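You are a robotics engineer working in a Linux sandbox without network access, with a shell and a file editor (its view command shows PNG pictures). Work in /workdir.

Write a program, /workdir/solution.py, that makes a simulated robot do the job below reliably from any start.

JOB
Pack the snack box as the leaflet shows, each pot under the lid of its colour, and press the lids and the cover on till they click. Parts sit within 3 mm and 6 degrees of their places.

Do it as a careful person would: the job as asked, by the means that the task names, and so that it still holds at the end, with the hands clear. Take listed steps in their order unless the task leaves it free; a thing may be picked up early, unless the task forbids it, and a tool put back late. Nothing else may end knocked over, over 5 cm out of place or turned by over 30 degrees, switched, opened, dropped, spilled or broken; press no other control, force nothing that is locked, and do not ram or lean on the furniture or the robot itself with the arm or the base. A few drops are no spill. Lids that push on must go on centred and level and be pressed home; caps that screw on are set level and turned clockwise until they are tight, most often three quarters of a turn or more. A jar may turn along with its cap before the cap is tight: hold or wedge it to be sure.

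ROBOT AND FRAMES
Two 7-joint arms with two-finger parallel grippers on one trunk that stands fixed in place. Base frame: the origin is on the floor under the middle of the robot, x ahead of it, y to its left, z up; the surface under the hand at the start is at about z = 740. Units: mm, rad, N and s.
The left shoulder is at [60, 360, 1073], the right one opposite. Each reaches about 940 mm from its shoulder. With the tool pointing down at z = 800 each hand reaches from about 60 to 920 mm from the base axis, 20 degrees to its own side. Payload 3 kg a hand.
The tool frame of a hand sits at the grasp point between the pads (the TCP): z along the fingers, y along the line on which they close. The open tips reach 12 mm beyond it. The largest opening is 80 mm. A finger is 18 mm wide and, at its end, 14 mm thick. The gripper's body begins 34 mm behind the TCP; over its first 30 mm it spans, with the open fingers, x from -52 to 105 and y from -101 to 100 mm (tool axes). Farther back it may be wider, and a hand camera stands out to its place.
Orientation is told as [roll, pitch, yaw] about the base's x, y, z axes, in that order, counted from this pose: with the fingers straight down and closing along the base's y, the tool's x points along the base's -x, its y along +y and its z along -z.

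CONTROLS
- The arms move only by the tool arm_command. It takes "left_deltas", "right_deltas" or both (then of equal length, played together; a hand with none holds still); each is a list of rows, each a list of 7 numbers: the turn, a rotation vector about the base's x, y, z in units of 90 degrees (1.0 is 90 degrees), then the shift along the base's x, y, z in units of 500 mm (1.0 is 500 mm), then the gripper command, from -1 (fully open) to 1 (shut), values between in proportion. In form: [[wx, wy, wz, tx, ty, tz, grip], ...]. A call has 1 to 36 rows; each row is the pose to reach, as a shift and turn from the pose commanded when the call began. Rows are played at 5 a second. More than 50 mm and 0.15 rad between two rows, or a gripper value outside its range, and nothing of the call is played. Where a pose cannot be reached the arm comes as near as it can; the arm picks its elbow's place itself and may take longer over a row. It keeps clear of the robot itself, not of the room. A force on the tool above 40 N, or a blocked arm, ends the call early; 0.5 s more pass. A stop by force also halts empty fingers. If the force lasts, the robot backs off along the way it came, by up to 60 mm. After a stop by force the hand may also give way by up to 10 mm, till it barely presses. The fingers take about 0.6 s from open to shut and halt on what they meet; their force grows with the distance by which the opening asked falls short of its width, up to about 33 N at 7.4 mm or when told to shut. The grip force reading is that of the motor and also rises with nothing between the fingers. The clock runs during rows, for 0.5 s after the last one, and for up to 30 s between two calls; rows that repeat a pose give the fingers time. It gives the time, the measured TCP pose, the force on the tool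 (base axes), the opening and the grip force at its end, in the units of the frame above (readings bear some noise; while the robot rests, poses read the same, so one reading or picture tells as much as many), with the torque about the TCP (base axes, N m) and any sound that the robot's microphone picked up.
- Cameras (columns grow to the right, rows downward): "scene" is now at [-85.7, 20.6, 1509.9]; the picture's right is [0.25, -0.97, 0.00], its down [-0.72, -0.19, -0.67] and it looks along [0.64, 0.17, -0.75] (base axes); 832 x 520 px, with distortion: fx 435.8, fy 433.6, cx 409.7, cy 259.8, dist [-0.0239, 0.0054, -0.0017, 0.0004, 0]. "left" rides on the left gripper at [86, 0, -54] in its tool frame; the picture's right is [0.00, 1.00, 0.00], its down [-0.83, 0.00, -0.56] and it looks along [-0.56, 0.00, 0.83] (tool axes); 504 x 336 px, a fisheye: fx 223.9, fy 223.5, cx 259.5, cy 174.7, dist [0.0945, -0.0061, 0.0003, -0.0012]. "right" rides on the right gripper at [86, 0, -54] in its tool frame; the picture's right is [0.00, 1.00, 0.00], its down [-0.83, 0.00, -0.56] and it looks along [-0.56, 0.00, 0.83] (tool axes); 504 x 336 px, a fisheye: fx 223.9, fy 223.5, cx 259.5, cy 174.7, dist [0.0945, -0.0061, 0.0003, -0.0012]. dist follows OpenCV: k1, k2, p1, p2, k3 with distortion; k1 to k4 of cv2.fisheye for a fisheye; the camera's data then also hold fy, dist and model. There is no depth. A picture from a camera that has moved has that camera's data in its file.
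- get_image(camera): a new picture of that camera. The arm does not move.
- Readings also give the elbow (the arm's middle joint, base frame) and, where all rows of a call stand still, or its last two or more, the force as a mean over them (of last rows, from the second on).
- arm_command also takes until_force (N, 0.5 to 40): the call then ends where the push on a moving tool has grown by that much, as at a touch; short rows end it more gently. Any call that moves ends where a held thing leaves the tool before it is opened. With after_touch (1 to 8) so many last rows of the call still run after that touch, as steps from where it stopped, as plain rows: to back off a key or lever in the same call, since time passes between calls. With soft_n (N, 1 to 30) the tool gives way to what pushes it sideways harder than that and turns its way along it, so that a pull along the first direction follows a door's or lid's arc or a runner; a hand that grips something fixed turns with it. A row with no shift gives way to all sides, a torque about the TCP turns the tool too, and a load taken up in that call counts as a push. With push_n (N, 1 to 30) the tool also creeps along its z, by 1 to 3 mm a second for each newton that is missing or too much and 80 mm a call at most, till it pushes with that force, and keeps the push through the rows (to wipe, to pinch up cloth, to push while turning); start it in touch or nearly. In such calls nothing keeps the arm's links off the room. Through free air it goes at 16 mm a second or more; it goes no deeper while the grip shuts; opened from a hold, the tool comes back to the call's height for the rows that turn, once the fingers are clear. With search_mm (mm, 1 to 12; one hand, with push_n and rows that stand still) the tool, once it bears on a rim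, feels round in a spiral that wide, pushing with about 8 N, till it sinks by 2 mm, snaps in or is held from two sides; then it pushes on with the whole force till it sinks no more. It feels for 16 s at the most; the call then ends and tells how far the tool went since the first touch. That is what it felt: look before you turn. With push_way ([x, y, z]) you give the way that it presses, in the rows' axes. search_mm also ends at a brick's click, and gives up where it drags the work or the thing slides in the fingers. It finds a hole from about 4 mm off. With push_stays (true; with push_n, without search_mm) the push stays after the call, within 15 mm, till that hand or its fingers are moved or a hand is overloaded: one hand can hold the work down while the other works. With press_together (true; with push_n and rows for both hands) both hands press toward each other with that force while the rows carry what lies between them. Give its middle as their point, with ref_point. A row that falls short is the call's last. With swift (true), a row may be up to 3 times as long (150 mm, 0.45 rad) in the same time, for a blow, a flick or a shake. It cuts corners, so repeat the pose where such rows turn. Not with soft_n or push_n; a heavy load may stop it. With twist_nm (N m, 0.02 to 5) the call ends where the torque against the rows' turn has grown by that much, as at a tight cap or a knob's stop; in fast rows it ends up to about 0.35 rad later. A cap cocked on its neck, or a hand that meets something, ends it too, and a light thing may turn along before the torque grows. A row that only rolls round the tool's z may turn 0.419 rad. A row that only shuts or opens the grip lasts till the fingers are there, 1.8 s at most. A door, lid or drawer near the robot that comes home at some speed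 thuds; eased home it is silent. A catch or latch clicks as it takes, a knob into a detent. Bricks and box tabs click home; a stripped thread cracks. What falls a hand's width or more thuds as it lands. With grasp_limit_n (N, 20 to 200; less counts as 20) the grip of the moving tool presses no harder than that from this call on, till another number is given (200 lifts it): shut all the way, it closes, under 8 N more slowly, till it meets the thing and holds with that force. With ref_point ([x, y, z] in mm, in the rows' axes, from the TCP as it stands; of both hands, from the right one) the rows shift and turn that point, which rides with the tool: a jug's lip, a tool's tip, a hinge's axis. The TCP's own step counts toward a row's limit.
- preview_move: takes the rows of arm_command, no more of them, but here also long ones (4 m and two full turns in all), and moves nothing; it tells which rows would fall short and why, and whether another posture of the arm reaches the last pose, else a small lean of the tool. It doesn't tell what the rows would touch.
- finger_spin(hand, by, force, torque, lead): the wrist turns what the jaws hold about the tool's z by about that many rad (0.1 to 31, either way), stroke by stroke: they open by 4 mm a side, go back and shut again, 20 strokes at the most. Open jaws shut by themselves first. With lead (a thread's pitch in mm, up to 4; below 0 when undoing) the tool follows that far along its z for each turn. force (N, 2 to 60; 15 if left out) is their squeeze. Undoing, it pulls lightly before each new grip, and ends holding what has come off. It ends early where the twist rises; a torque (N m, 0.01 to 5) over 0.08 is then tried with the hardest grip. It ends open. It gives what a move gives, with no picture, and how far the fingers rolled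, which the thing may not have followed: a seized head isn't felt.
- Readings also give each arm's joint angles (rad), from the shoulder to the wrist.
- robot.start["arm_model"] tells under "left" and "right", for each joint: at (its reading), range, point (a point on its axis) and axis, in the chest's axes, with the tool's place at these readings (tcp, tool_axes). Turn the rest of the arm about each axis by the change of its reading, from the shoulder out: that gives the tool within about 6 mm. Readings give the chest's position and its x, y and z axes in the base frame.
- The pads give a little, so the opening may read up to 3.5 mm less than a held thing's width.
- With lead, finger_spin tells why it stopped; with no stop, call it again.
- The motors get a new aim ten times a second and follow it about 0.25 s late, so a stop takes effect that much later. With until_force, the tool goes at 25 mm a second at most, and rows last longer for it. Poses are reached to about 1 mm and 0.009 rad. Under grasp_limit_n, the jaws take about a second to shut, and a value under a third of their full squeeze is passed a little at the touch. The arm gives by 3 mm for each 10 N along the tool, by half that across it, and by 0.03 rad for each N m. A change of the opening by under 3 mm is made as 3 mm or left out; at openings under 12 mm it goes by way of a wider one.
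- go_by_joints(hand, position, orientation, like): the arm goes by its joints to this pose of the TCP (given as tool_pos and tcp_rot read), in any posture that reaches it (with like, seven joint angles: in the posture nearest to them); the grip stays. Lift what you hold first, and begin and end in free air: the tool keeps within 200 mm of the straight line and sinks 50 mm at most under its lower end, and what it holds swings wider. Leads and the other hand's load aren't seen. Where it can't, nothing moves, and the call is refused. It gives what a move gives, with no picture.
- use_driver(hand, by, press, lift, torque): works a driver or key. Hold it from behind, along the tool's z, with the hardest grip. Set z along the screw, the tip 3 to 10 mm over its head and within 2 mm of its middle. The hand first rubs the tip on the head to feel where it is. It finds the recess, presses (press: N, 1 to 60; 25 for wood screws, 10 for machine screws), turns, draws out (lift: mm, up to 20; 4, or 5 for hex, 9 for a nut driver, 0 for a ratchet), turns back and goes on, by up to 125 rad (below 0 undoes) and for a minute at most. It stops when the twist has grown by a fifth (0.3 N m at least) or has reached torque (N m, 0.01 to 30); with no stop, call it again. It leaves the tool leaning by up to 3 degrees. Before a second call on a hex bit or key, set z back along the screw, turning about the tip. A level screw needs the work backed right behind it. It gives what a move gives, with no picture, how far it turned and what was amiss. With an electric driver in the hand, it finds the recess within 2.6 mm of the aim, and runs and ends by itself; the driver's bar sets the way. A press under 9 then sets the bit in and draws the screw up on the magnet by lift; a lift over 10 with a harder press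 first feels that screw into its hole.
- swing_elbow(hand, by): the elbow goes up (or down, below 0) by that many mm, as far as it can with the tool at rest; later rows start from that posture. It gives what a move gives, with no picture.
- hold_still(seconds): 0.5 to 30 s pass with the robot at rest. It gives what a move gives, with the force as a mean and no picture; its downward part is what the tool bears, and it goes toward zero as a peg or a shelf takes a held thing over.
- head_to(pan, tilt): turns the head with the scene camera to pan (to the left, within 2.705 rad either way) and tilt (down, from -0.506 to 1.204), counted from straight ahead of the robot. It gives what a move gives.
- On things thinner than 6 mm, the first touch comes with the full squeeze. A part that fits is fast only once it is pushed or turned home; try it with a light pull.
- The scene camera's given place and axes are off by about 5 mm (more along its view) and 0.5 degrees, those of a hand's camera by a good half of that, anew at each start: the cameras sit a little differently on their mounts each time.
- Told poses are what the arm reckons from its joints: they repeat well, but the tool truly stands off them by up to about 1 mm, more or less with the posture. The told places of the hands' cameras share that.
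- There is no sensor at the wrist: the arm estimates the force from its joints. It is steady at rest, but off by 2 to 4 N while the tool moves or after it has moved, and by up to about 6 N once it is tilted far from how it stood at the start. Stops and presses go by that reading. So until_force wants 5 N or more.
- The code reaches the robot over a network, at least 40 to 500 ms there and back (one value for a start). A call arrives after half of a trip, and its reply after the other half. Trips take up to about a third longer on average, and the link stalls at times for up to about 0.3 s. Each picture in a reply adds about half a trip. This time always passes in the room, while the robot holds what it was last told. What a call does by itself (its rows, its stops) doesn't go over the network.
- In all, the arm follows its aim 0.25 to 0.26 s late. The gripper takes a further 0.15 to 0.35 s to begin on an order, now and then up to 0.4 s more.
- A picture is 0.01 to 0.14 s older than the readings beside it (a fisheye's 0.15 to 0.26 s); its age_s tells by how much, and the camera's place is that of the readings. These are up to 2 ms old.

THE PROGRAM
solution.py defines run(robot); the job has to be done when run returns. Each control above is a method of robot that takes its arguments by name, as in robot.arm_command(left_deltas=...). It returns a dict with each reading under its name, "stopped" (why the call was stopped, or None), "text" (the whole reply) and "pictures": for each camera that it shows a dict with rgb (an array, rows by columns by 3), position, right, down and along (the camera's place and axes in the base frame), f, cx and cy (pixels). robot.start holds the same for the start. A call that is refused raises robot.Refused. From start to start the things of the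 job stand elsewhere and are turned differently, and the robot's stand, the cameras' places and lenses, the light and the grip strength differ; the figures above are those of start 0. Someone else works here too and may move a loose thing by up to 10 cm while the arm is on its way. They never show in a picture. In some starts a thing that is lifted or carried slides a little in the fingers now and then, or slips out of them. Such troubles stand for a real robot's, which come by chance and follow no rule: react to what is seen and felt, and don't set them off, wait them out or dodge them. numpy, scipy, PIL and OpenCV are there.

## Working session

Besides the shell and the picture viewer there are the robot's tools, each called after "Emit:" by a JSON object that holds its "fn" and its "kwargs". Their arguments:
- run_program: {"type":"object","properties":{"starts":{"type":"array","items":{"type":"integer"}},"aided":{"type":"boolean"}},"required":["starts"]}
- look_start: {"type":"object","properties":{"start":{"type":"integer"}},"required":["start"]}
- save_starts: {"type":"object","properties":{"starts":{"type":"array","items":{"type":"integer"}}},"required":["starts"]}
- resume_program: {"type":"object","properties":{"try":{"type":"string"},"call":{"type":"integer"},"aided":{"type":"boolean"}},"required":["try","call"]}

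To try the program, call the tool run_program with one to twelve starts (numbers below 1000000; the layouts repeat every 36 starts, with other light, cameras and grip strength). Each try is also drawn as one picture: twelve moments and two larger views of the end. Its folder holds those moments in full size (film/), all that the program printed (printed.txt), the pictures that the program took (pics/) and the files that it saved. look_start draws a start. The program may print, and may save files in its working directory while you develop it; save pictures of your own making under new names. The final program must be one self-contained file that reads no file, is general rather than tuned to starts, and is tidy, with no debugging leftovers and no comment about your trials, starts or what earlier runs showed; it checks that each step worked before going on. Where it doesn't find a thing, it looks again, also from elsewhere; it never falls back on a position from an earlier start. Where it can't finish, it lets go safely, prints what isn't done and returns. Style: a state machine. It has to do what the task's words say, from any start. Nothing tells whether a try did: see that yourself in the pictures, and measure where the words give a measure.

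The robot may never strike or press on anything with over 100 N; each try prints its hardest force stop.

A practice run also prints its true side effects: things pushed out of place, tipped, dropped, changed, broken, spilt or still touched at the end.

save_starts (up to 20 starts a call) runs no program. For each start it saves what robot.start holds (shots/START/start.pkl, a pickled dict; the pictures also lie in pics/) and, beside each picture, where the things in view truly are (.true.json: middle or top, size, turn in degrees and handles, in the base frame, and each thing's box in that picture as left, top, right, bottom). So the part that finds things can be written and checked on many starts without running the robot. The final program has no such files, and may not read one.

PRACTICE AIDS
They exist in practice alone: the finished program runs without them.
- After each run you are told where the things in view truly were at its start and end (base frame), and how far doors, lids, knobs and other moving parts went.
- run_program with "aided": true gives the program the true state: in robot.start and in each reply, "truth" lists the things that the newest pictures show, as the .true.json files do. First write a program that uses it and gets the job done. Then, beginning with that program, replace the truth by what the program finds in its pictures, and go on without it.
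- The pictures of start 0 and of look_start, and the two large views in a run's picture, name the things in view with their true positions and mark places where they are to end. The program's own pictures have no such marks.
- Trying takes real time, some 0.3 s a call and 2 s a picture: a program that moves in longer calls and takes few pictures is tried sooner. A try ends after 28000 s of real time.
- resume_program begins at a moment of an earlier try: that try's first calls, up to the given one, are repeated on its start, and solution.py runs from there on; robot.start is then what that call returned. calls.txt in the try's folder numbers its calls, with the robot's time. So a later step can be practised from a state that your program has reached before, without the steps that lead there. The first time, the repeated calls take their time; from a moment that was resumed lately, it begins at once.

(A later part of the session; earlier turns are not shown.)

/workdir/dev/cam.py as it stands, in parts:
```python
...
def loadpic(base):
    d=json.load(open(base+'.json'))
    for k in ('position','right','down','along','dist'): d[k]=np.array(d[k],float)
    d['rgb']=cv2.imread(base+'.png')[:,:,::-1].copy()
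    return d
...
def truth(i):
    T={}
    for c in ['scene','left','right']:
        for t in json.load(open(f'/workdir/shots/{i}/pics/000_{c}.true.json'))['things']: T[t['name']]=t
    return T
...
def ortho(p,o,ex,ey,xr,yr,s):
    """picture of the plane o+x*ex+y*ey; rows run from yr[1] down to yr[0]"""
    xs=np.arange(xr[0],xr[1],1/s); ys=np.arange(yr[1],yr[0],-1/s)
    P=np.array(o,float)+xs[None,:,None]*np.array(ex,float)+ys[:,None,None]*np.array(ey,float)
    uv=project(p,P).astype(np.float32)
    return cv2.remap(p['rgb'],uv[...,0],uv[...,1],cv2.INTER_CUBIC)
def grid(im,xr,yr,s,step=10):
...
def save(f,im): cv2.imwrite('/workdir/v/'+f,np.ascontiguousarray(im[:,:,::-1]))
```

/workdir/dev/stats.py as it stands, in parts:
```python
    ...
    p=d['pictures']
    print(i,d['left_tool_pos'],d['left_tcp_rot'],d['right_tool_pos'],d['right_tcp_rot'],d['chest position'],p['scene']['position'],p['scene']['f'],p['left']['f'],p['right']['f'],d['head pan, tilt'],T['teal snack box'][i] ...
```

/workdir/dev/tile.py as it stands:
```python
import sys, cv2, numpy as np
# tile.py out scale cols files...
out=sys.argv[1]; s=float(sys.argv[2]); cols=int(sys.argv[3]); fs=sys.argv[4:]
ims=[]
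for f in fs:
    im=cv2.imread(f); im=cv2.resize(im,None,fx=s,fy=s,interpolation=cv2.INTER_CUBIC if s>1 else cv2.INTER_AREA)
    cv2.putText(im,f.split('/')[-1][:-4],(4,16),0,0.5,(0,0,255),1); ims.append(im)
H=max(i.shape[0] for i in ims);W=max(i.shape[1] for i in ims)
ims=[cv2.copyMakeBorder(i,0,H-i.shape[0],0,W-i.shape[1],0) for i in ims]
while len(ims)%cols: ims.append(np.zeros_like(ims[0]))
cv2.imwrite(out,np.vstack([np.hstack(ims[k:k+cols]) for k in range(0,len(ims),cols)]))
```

View /workdir/v/a.png

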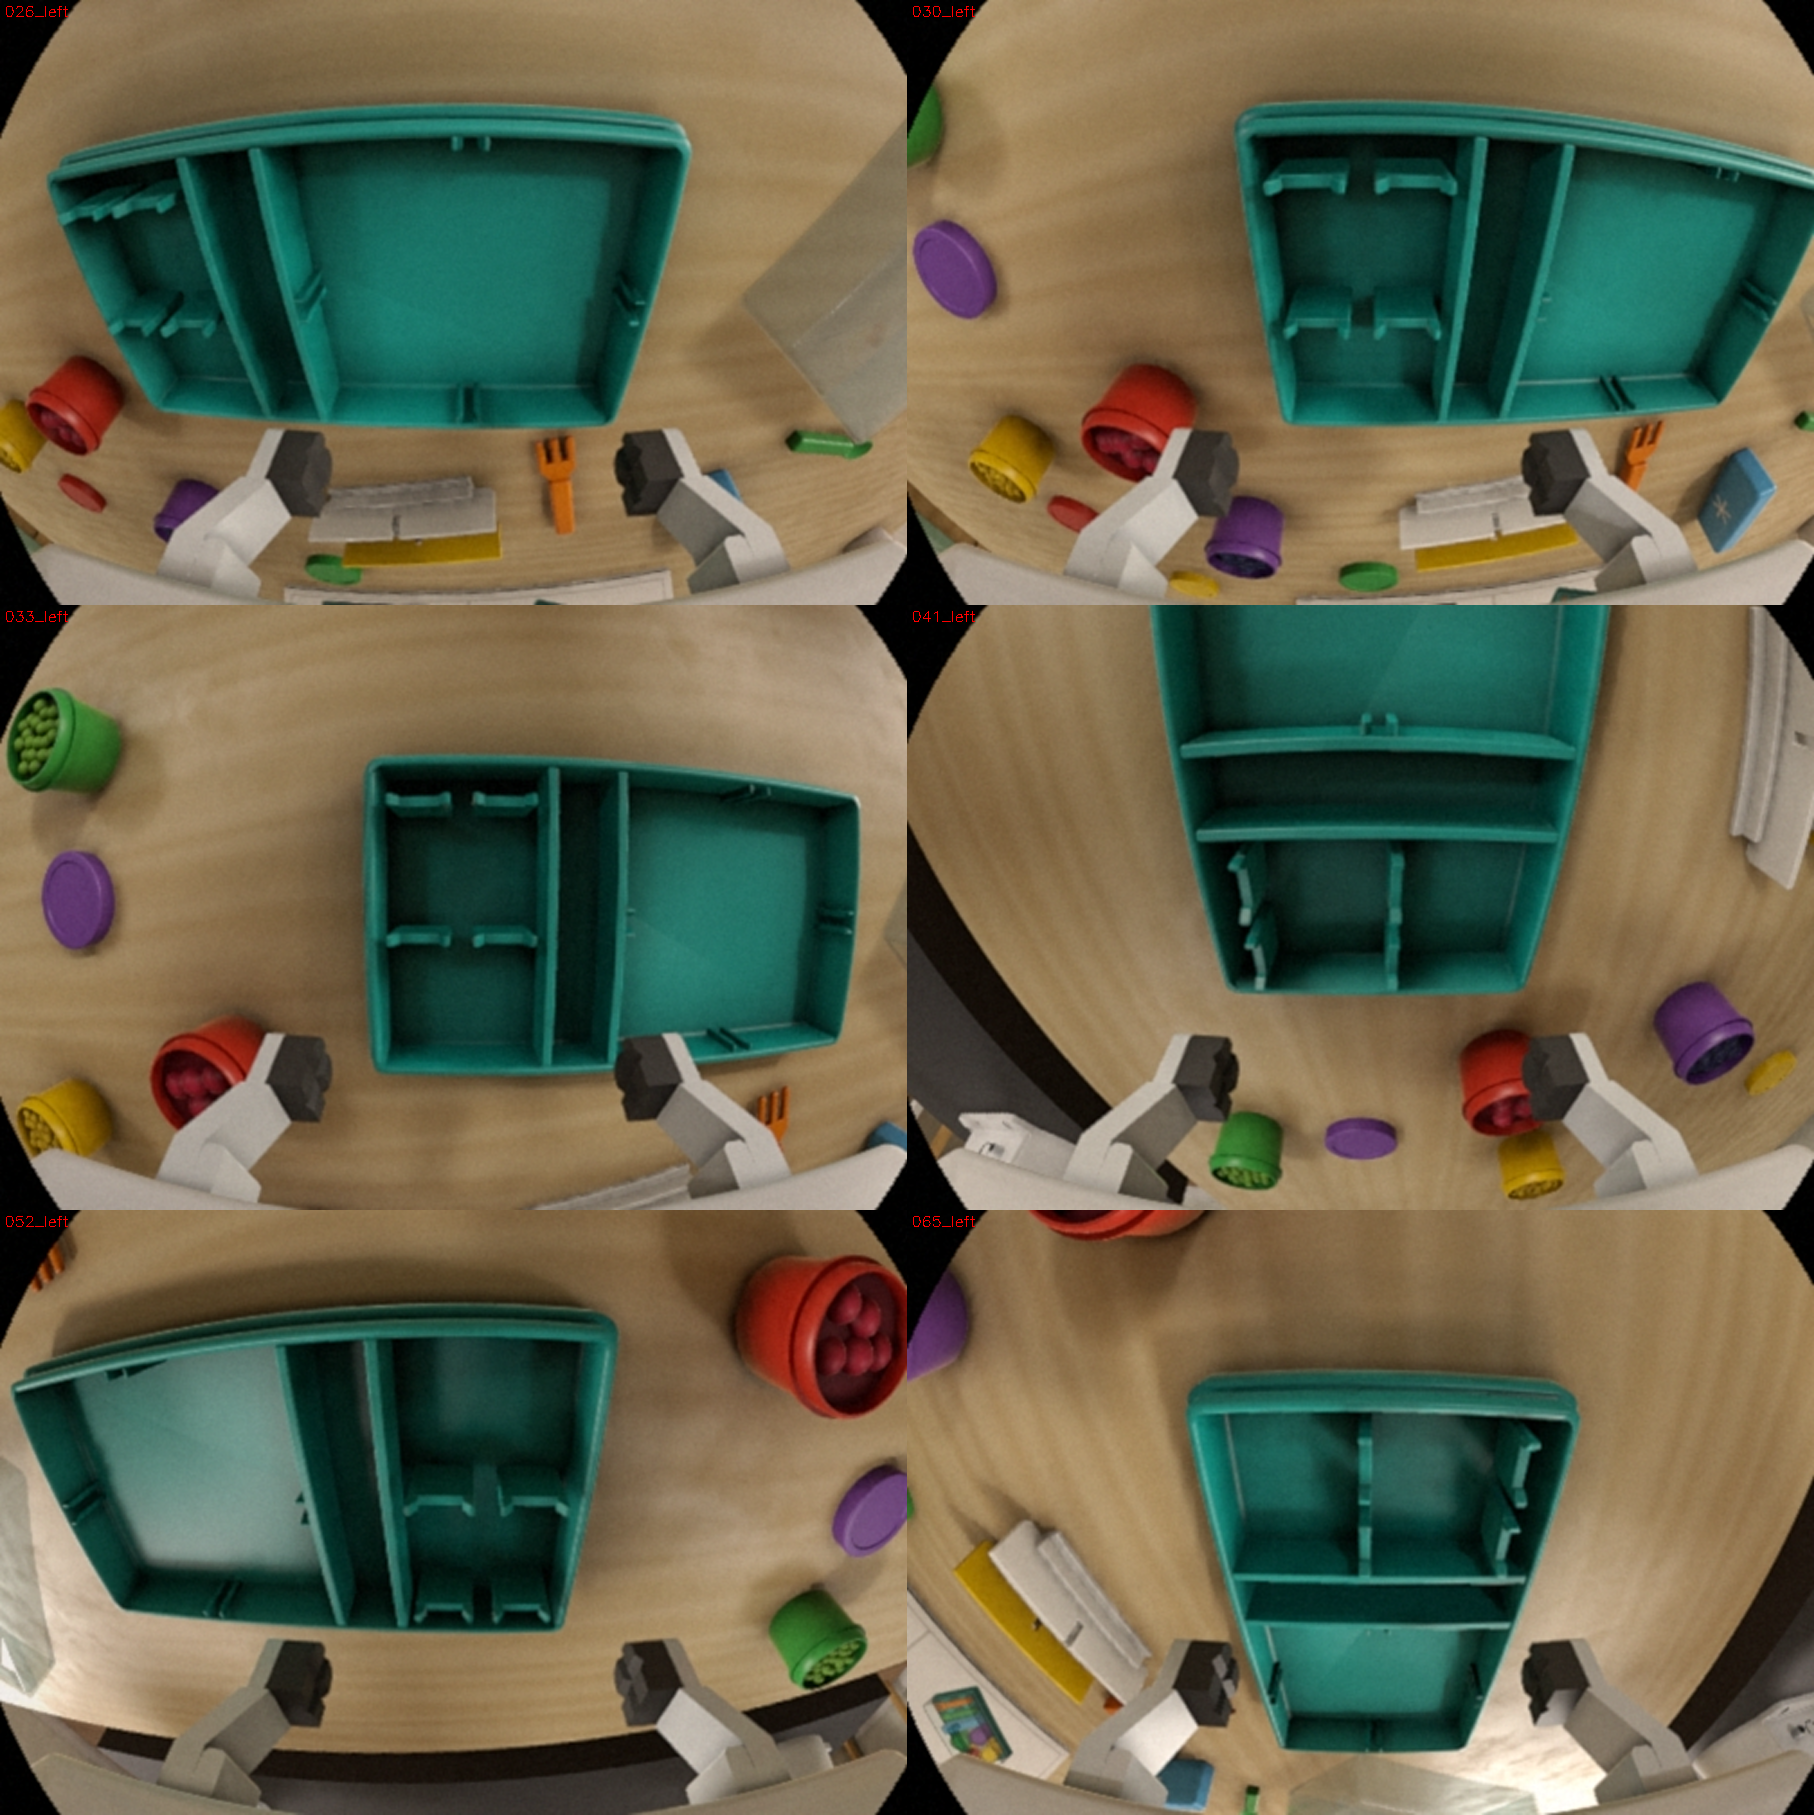

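View /workdir/v/b.png

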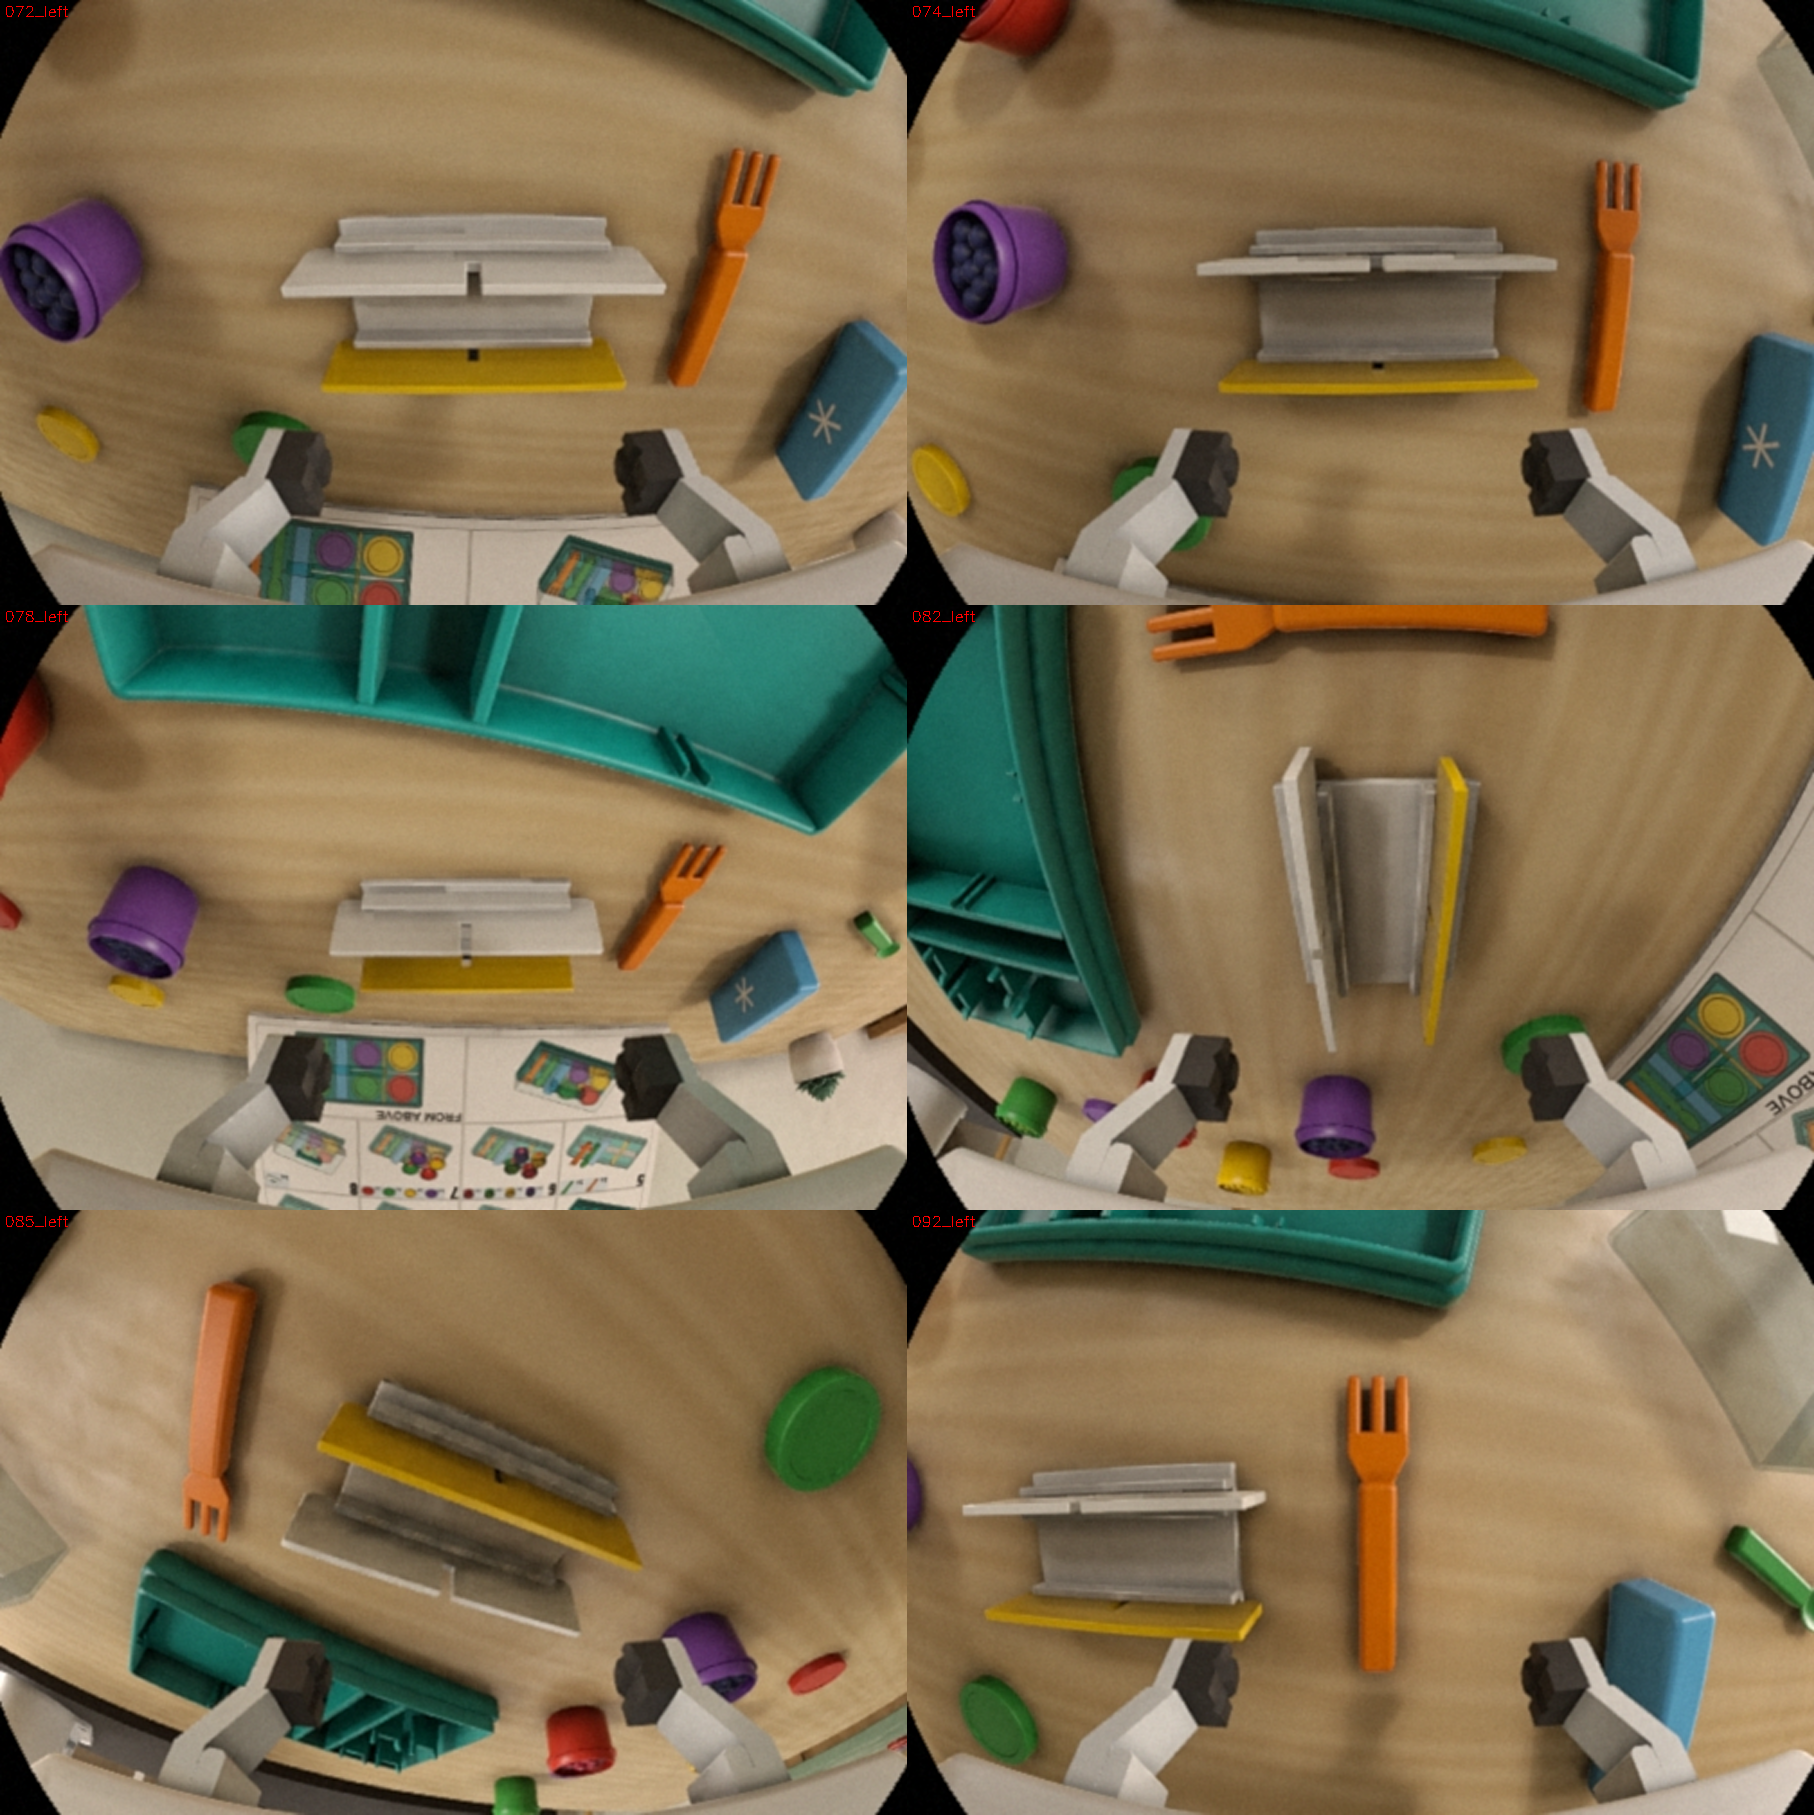

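```bash
cd /workdir/runs/005_start6/pics && python3 ../../../dev/tile.py /workdir/v/a.png 1.3 3 101_left.png 106_left.png 108_left.png 115_left.png 122_left.png 129_left.png 134_left.png 136_left.png 143_left.png 149_right.png 151_right.png 158_right.png
```

```text
(no output)
```

View /workdir/v/a.png

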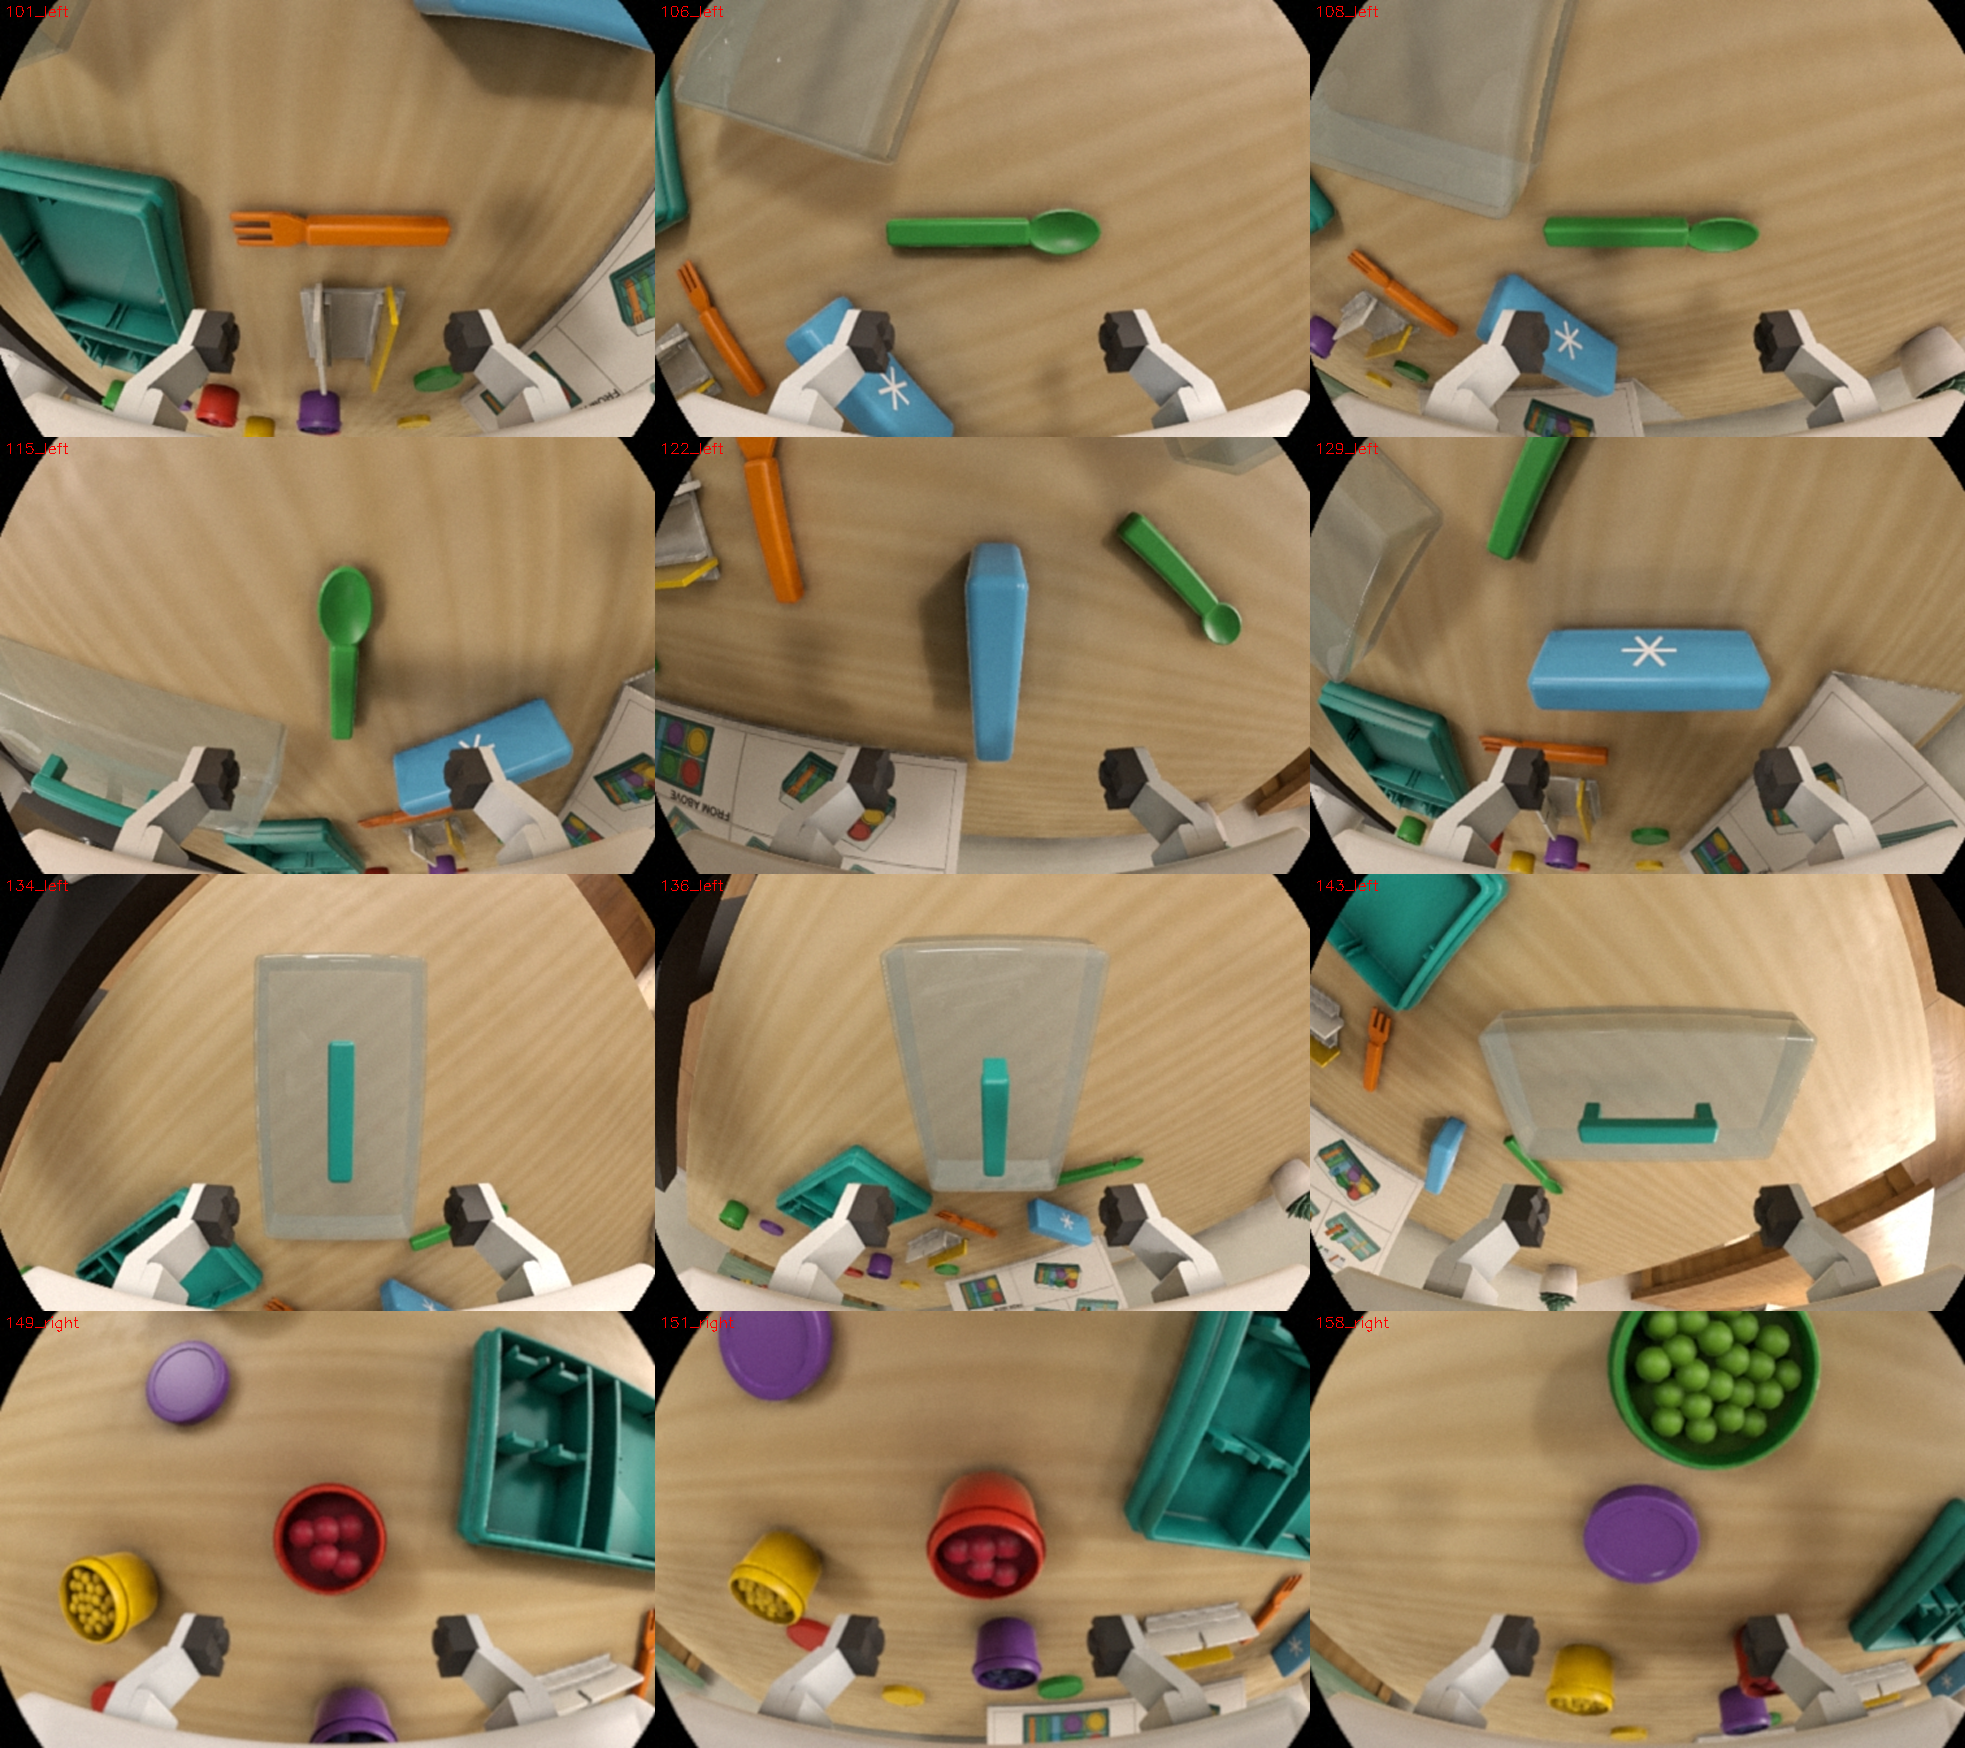

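```bash
cd /workdir && cat > dev/t.py <<'E'
import sys,glob; sys.path.insert(0,'dev')
from cam import *
for i in range(36):
    T=truth(i); out=[]
    for n,t in T.items():
        c=np.array(t['centre'][:2]); dl=np.linalg.norm(c-[60,360]); dr=np.linalg.norm(c-[60,-360])
        if min(dl,dr)>770 and 'drain' not in n: out.append(f"{n.replace('toddler ','').replace('snack ','')}{tuple(c.astype(int).tolist())}y{t['yaw']:.0f} d={min(dl,dr):.0f}{'L' if dl<dr else 'R'}")
    c=np.array(T['teal snack box']['centre'][:2])
    print(i,'box dl %.0f dr %.0f'%(np.linalg.norm(c-[60,360]),np.linalg.norm(c-[60,-360])),'; '.join(out))
E
python3 dev/t.py
```

```text
0 box dl 577 dr 798 green spoon(904, 605)y-136 d=879L; orange fork(800, 585)y-173 d=773L; green pot(832, -81)y99 d=821R; yellow pot(824, 77)y81 d=815L
1 box dl 501 dr 612 green spoon(856, 352)y141 d=796L
2 box dl 539 dr 582 yellow pot(843, -284)y42 d=787R
3 box dl 578 dr 718 white divider(798, 63)y-107 d=796L; yellow divider(840, 50)y-107 d=839L; orange fork(929, 386)y143 d=869L
4 box dl 575 dr 736 orange fork(865, 475)y136 d=813L; yellow pot lid(751, 15)y46 d=772L
5 box dl 583 dr 736 green spoon(937, 443)y-8 d=881L
6 box dl 545 dr 574 green pot lid(789, -100)y147 d=774R
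7 box dl 497 dr 664 red pot lid(829, -129)y164 d=803R; green pot lid(783, -23)y114 d=798R
8 box dl 551 dr 587 green spoon(924, 348)y-119 d=864L; green pot lid(802, -42)y-16 d=807R; purple pot lid(930, -339)y65 d=870R
9 box dl 446 dr 759 green spoon(881, 438)y-16 d=825L
10 box dl 575 dr 739 yellow divider(786, 97)y-81 d=772L; yellow pot lid(796, -102)y-91 d=780R
11 box dl 576 dr 551 
12 box dl 508 dr 665 orange fork(824, 463)y25 d=771L; yellow pot lid(885, -175)y60 d=845R
13 box dl 684 dr 697 white divider(779, 50)y-77 d=783L; yellow divider(822, 60)y-77 d=819L; green spoon(901, 325)y-14 d=842L; purple pot(803, -104)y55 d=786R; yellow pot lid(834, -344)y162 d=774R
14 box dl 568 dr 522 green spoon(826, 223)y-12 d=778L; yellow pot(784, -43)y-153 d=790R; red pot lid(812, -141)y-99 d=783R
15 box dl 502 dr 606 
16 box dl 497 dr 561 
17 box dl 461 dr 631 ice pack(923, 385)y-118 d=863L; orange fork(888, 507)y64 d=841L; red pot lid(904, -261)y52 d=850R
18 box dl 569 dr 786 green pot lid(787, 39)y-116 d=795L
19 box dl 568 dr 625 yellow divider(786, 30)y-78 d=797L; orange fork(862, 434)y-63 d=805L
20 box dl 484 dr 707 red pot lid(855, -221)y-100 d=807R
21 box dl 693 dr 693 white divider(782, 62)y-106 d=781L; yellow divider(824, 50)y-106 d=824L; red pot(824, -60)y-72 d=821R; yellow pot(934, -222)y-96 d=885R
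22 box dl 433 dr 655 purple pot(839, -186)y110 d=798R
23 box dl 572 dr 706 orange fork(908, 425)y-119 d=850L
24 box dl 567 dr 576 green spoon(912, 284)y-94 d=855L; red pot lid(880, -329)y159 d=821R
25 box dl 645 dr 645 yellow divider(781, -65)y-112 d=779R; ice pack(900, 385)y88 d=840L
26 box dl 606 dr 681 yellow divider(774, 15)y-67 d=793L; green spoon(885, 361)y-136 d=825L; red pot(859, -281)y-113 d=803R
27 box dl 502 dr 633 orange fork(847, 405)y-109 d=788L; green pot lid(911, -166)y10 d=873R
28 box dl 482 dr 746 ice pack(952, 368)y-118 d=892L
29 box dl 626 dr 679 yellow divider(773, 5)y-92 d=796L; orange fork(834, 390)y-30 d=775L
30 box dl 518 dr 738 orange fork(817, 530)y-81 d=776L; green pot lid(801, 72)y-171 d=795L; yellow pot lid(778, -44)y70 d=784R
31 box dl 463 dr 729 yellow pot(747, -3)y-167 d=774R
32 box dl 452 dr 725 orange fork(817, 579)y-144 d=788L; yellow pot lid(821, -232)y-124 d=772R
33 box dl 556 dr 654 green spoon(885, 472)y-145 d=833L; purple pot(850, -248)y29 d=798R
34 box dl 504 dr 705 yellow divider(774, 21)y-95 d=790L; orange fork(912, 393)y175 d=853L
35 box dl 564 dr 582 orange fork(843, 311)y153 d=785L; red pot lid(840, -364)y171 d=780R
```

```bash
cd /workdir && cat > dev/t.py <<'E'
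import sys,glob; sys.path.insert(0,'dev')
from cam import *
yaw=np.radians(-98); ex=np.array([np.cos(yaw),np.sin(yaw),0]); ey=np.array([-np.sin(yaw),np.cos(yaw),0])
ims=[]
for f in ['028','033']:
    p=loadpic(f'runs/005_start6/pics/{f}_left')
    xr=(-130,130);yr=(-72,72)
    im=ortho(p,[488,22,775],ex,ey,xr,yr,6)
    im=np.clip(im*1.4,0,255).astype(np.uint8)
    ims.append(grid(im,xr,yr,6))
save('a.png',np.vstack(ims))
E
python3 dev/t.py
```

```text
(no output)
```

View /workdir/v/a.png

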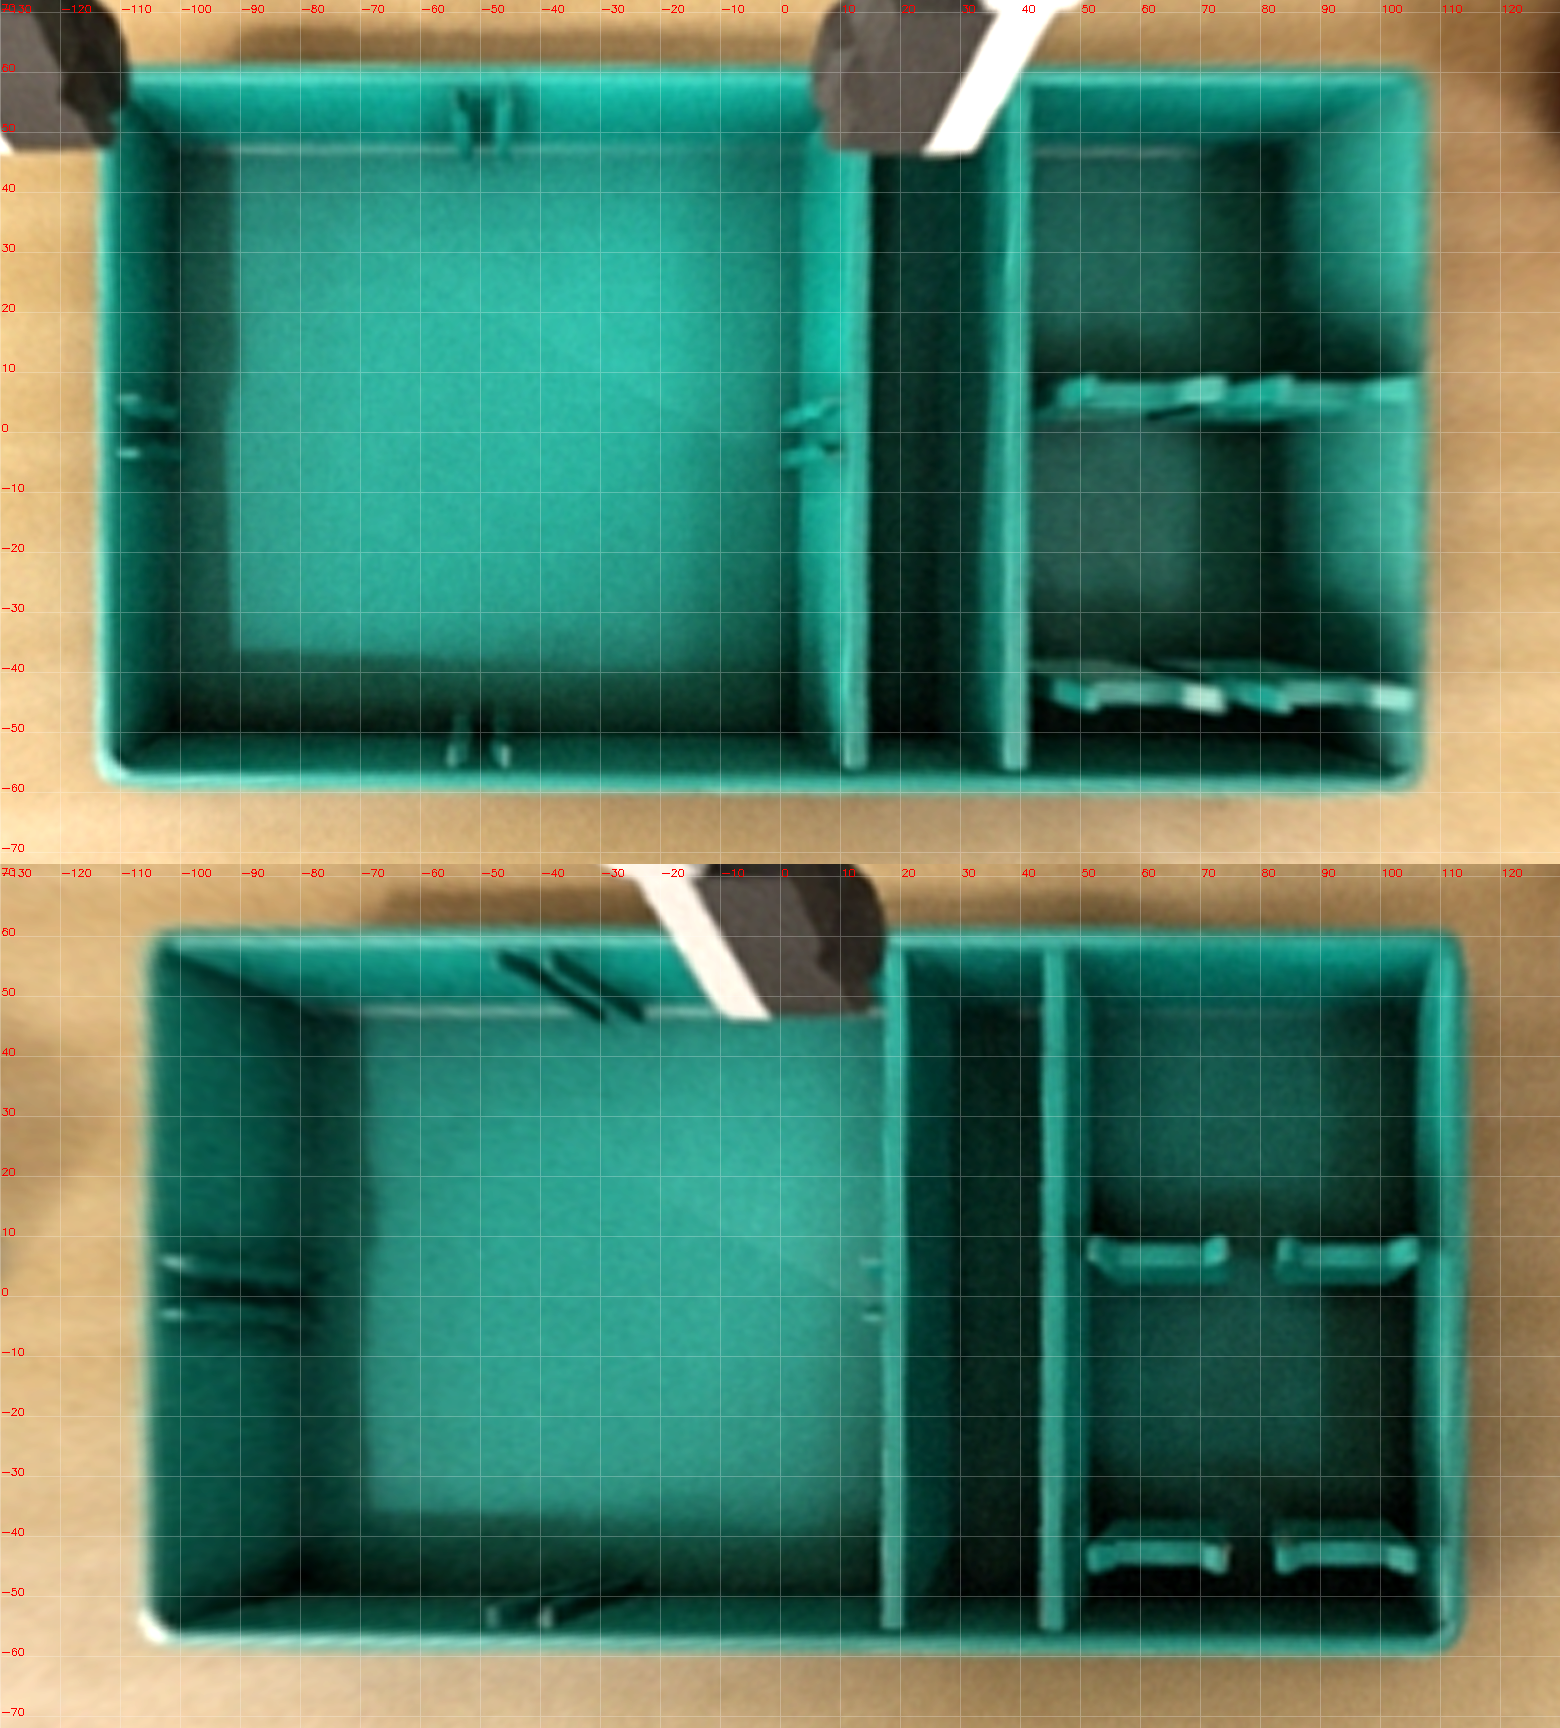

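```bash
cd /workdir && cat > dev/t.py <<'E'
import sys,glob,pickle; sys.path.insert(0,'dev')
from cam import *
p=loadpic('runs/005_start6/pics/026_left'); q=loadpic('runs/005_start6/pics/072_left')
a=cv2.resize(p['rgb'][50:130,300:400],None,fx=8,fy=8,interpolation=cv2.INTER_NEAREST)
b=cv2.resize(q['rgb'][150:230,320:420],None,fx=8,fy=8,interpolation=cv2.INTER_NEAREST)
c=cv2.resize(p['rgb'][225:305,120:220],None,fx=8,fy=8,interpolation=cv2.INTER_NEAREST)
d=cv2.resize(p['rgb'][140:220,300:400],None,fx=8,fy=8,interpolation=cv2.INTER_NEAREST)
save('a.png',np.vstack([np.hstack([a,b]),np.hstack([c,d])]))
for i in range(12):
    P=pickle.load(open(f'shots/{i}/start.pkl','rb'))['pictures']
    print(i,[(P[c]['f'],P[c]['fy'],P[c]['cx'],P[c]['cy'],P[c]['dist'].tolist(),P[c]['rgb'].shape[:2]) for c in ('left','right')])
E
python3 dev/t.py
```

```text
0 [(223.9, 223.5, 259.5, 174.7, [0.0945, -0.0061, 0.0003, -0.0012], (336, 504)), (223.9, 223.5, 259.5, 174.7, [0.0945, -0.0061, 0.0003, -0.0012], (336, 504))]
1 [(223.9, 223.5, 259.5, 174.7, [0.0945, -0.0061, 0.0003, -0.0012], (336, 504)), (223.9, 223.5, 259.5, 174.7, [0.0945, -0.0061, 0.0003, -0.0012], (336, 504))]
2 [(223.9, 223.5, 259.5, 174.7, [0.0945, -0.0061, 0.0003, -0.0012], (336, 504)), (223.9, 223.5, 259.5, 174.7, [0.0945, -0.0061, 0.0003, -0.0012], (336, 504))]
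3 [(223.9, 223.5, 259.5, 174.7, [0.0945, -0.0061, 0.0003, -0.0012], (336, 504)), (223.9, 223.5, 259.5, 174.7, [0.0945, -0.0061, 0.0003, -0.0012], (336, 504))]
4 [(223.9, 223.5, 259.5, 174.7, [0.0945, -0.0061, 0.0003, -0.0012], (336, 504)), (223.9, 223.5, 259.5, 174.7, [0.0945, -0.0061, 0.0003, -0.0012], (336, 504))]
5 [(223.9, 223.5, 259.5, 174.7, [0.0945, -0.0061, 0.0003, -0.0012], (336, 504)), (223.9, 223.5, 259.5, 174.7, [0.0945, -0.0061, 0.0003, -0.0012], (336, 504))]
6 [(223.9, 223.5, 259.5, 174.7, [0.0945, -0.0061, 0.0003, -0.0012], (336, 504)), (223.9, 223.5, 259.5, 174.7, [0.0945, -0.0061, 0.0003, -0.0012], (336, 504))]
7 [(223.9, 223.5, 259.5, 174.7, [0.0945, -0.0061, 0.0003, -0.0012], (336, 504)), (223.9, 223.5, 259.5, 174.7, [0.0945, -0.0061, 0.0003, -0.0012], (336, 504))]
8 [(223.9, 223.5, 259.5, 174.7, [0.0945, -0.0061, 0.0003, -0.0012], (336, 504)), (223.9, 223.5, 259.5, 174.7, [0.0945, -0.0061, 0.0003, -0.0012], (336, 504))]
9 [(223.9, 223.5, 259.5, 174.7, [0.0945, -0.0061, 0.0003, -0.0012], (336, 504)), (223.9, 223.5, 259.5, 174.7, [0.0945, -0.0061, 0.0003, -0.0012], (336, 504))]
10 [(223.9, 223.5, 259.5, 174.7, [0.0945, -0.0061, 0.0003, -0.0012], (336, 504)), (223.9, 223.5, 259.5, 174.7, [0.0945, -0.0061, 0.0003, -0.0012], (336, 504))]
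11 [(223.9, 223.5, 259.5, 174.7, [0.0945, -0.0061, 0.0003, -0.0012], (336, 504)), (223.9, 223.5, 259.5, 174.7, [0.0945, -0.0061, 0.0003, -0.0012], (336, 504))]
```

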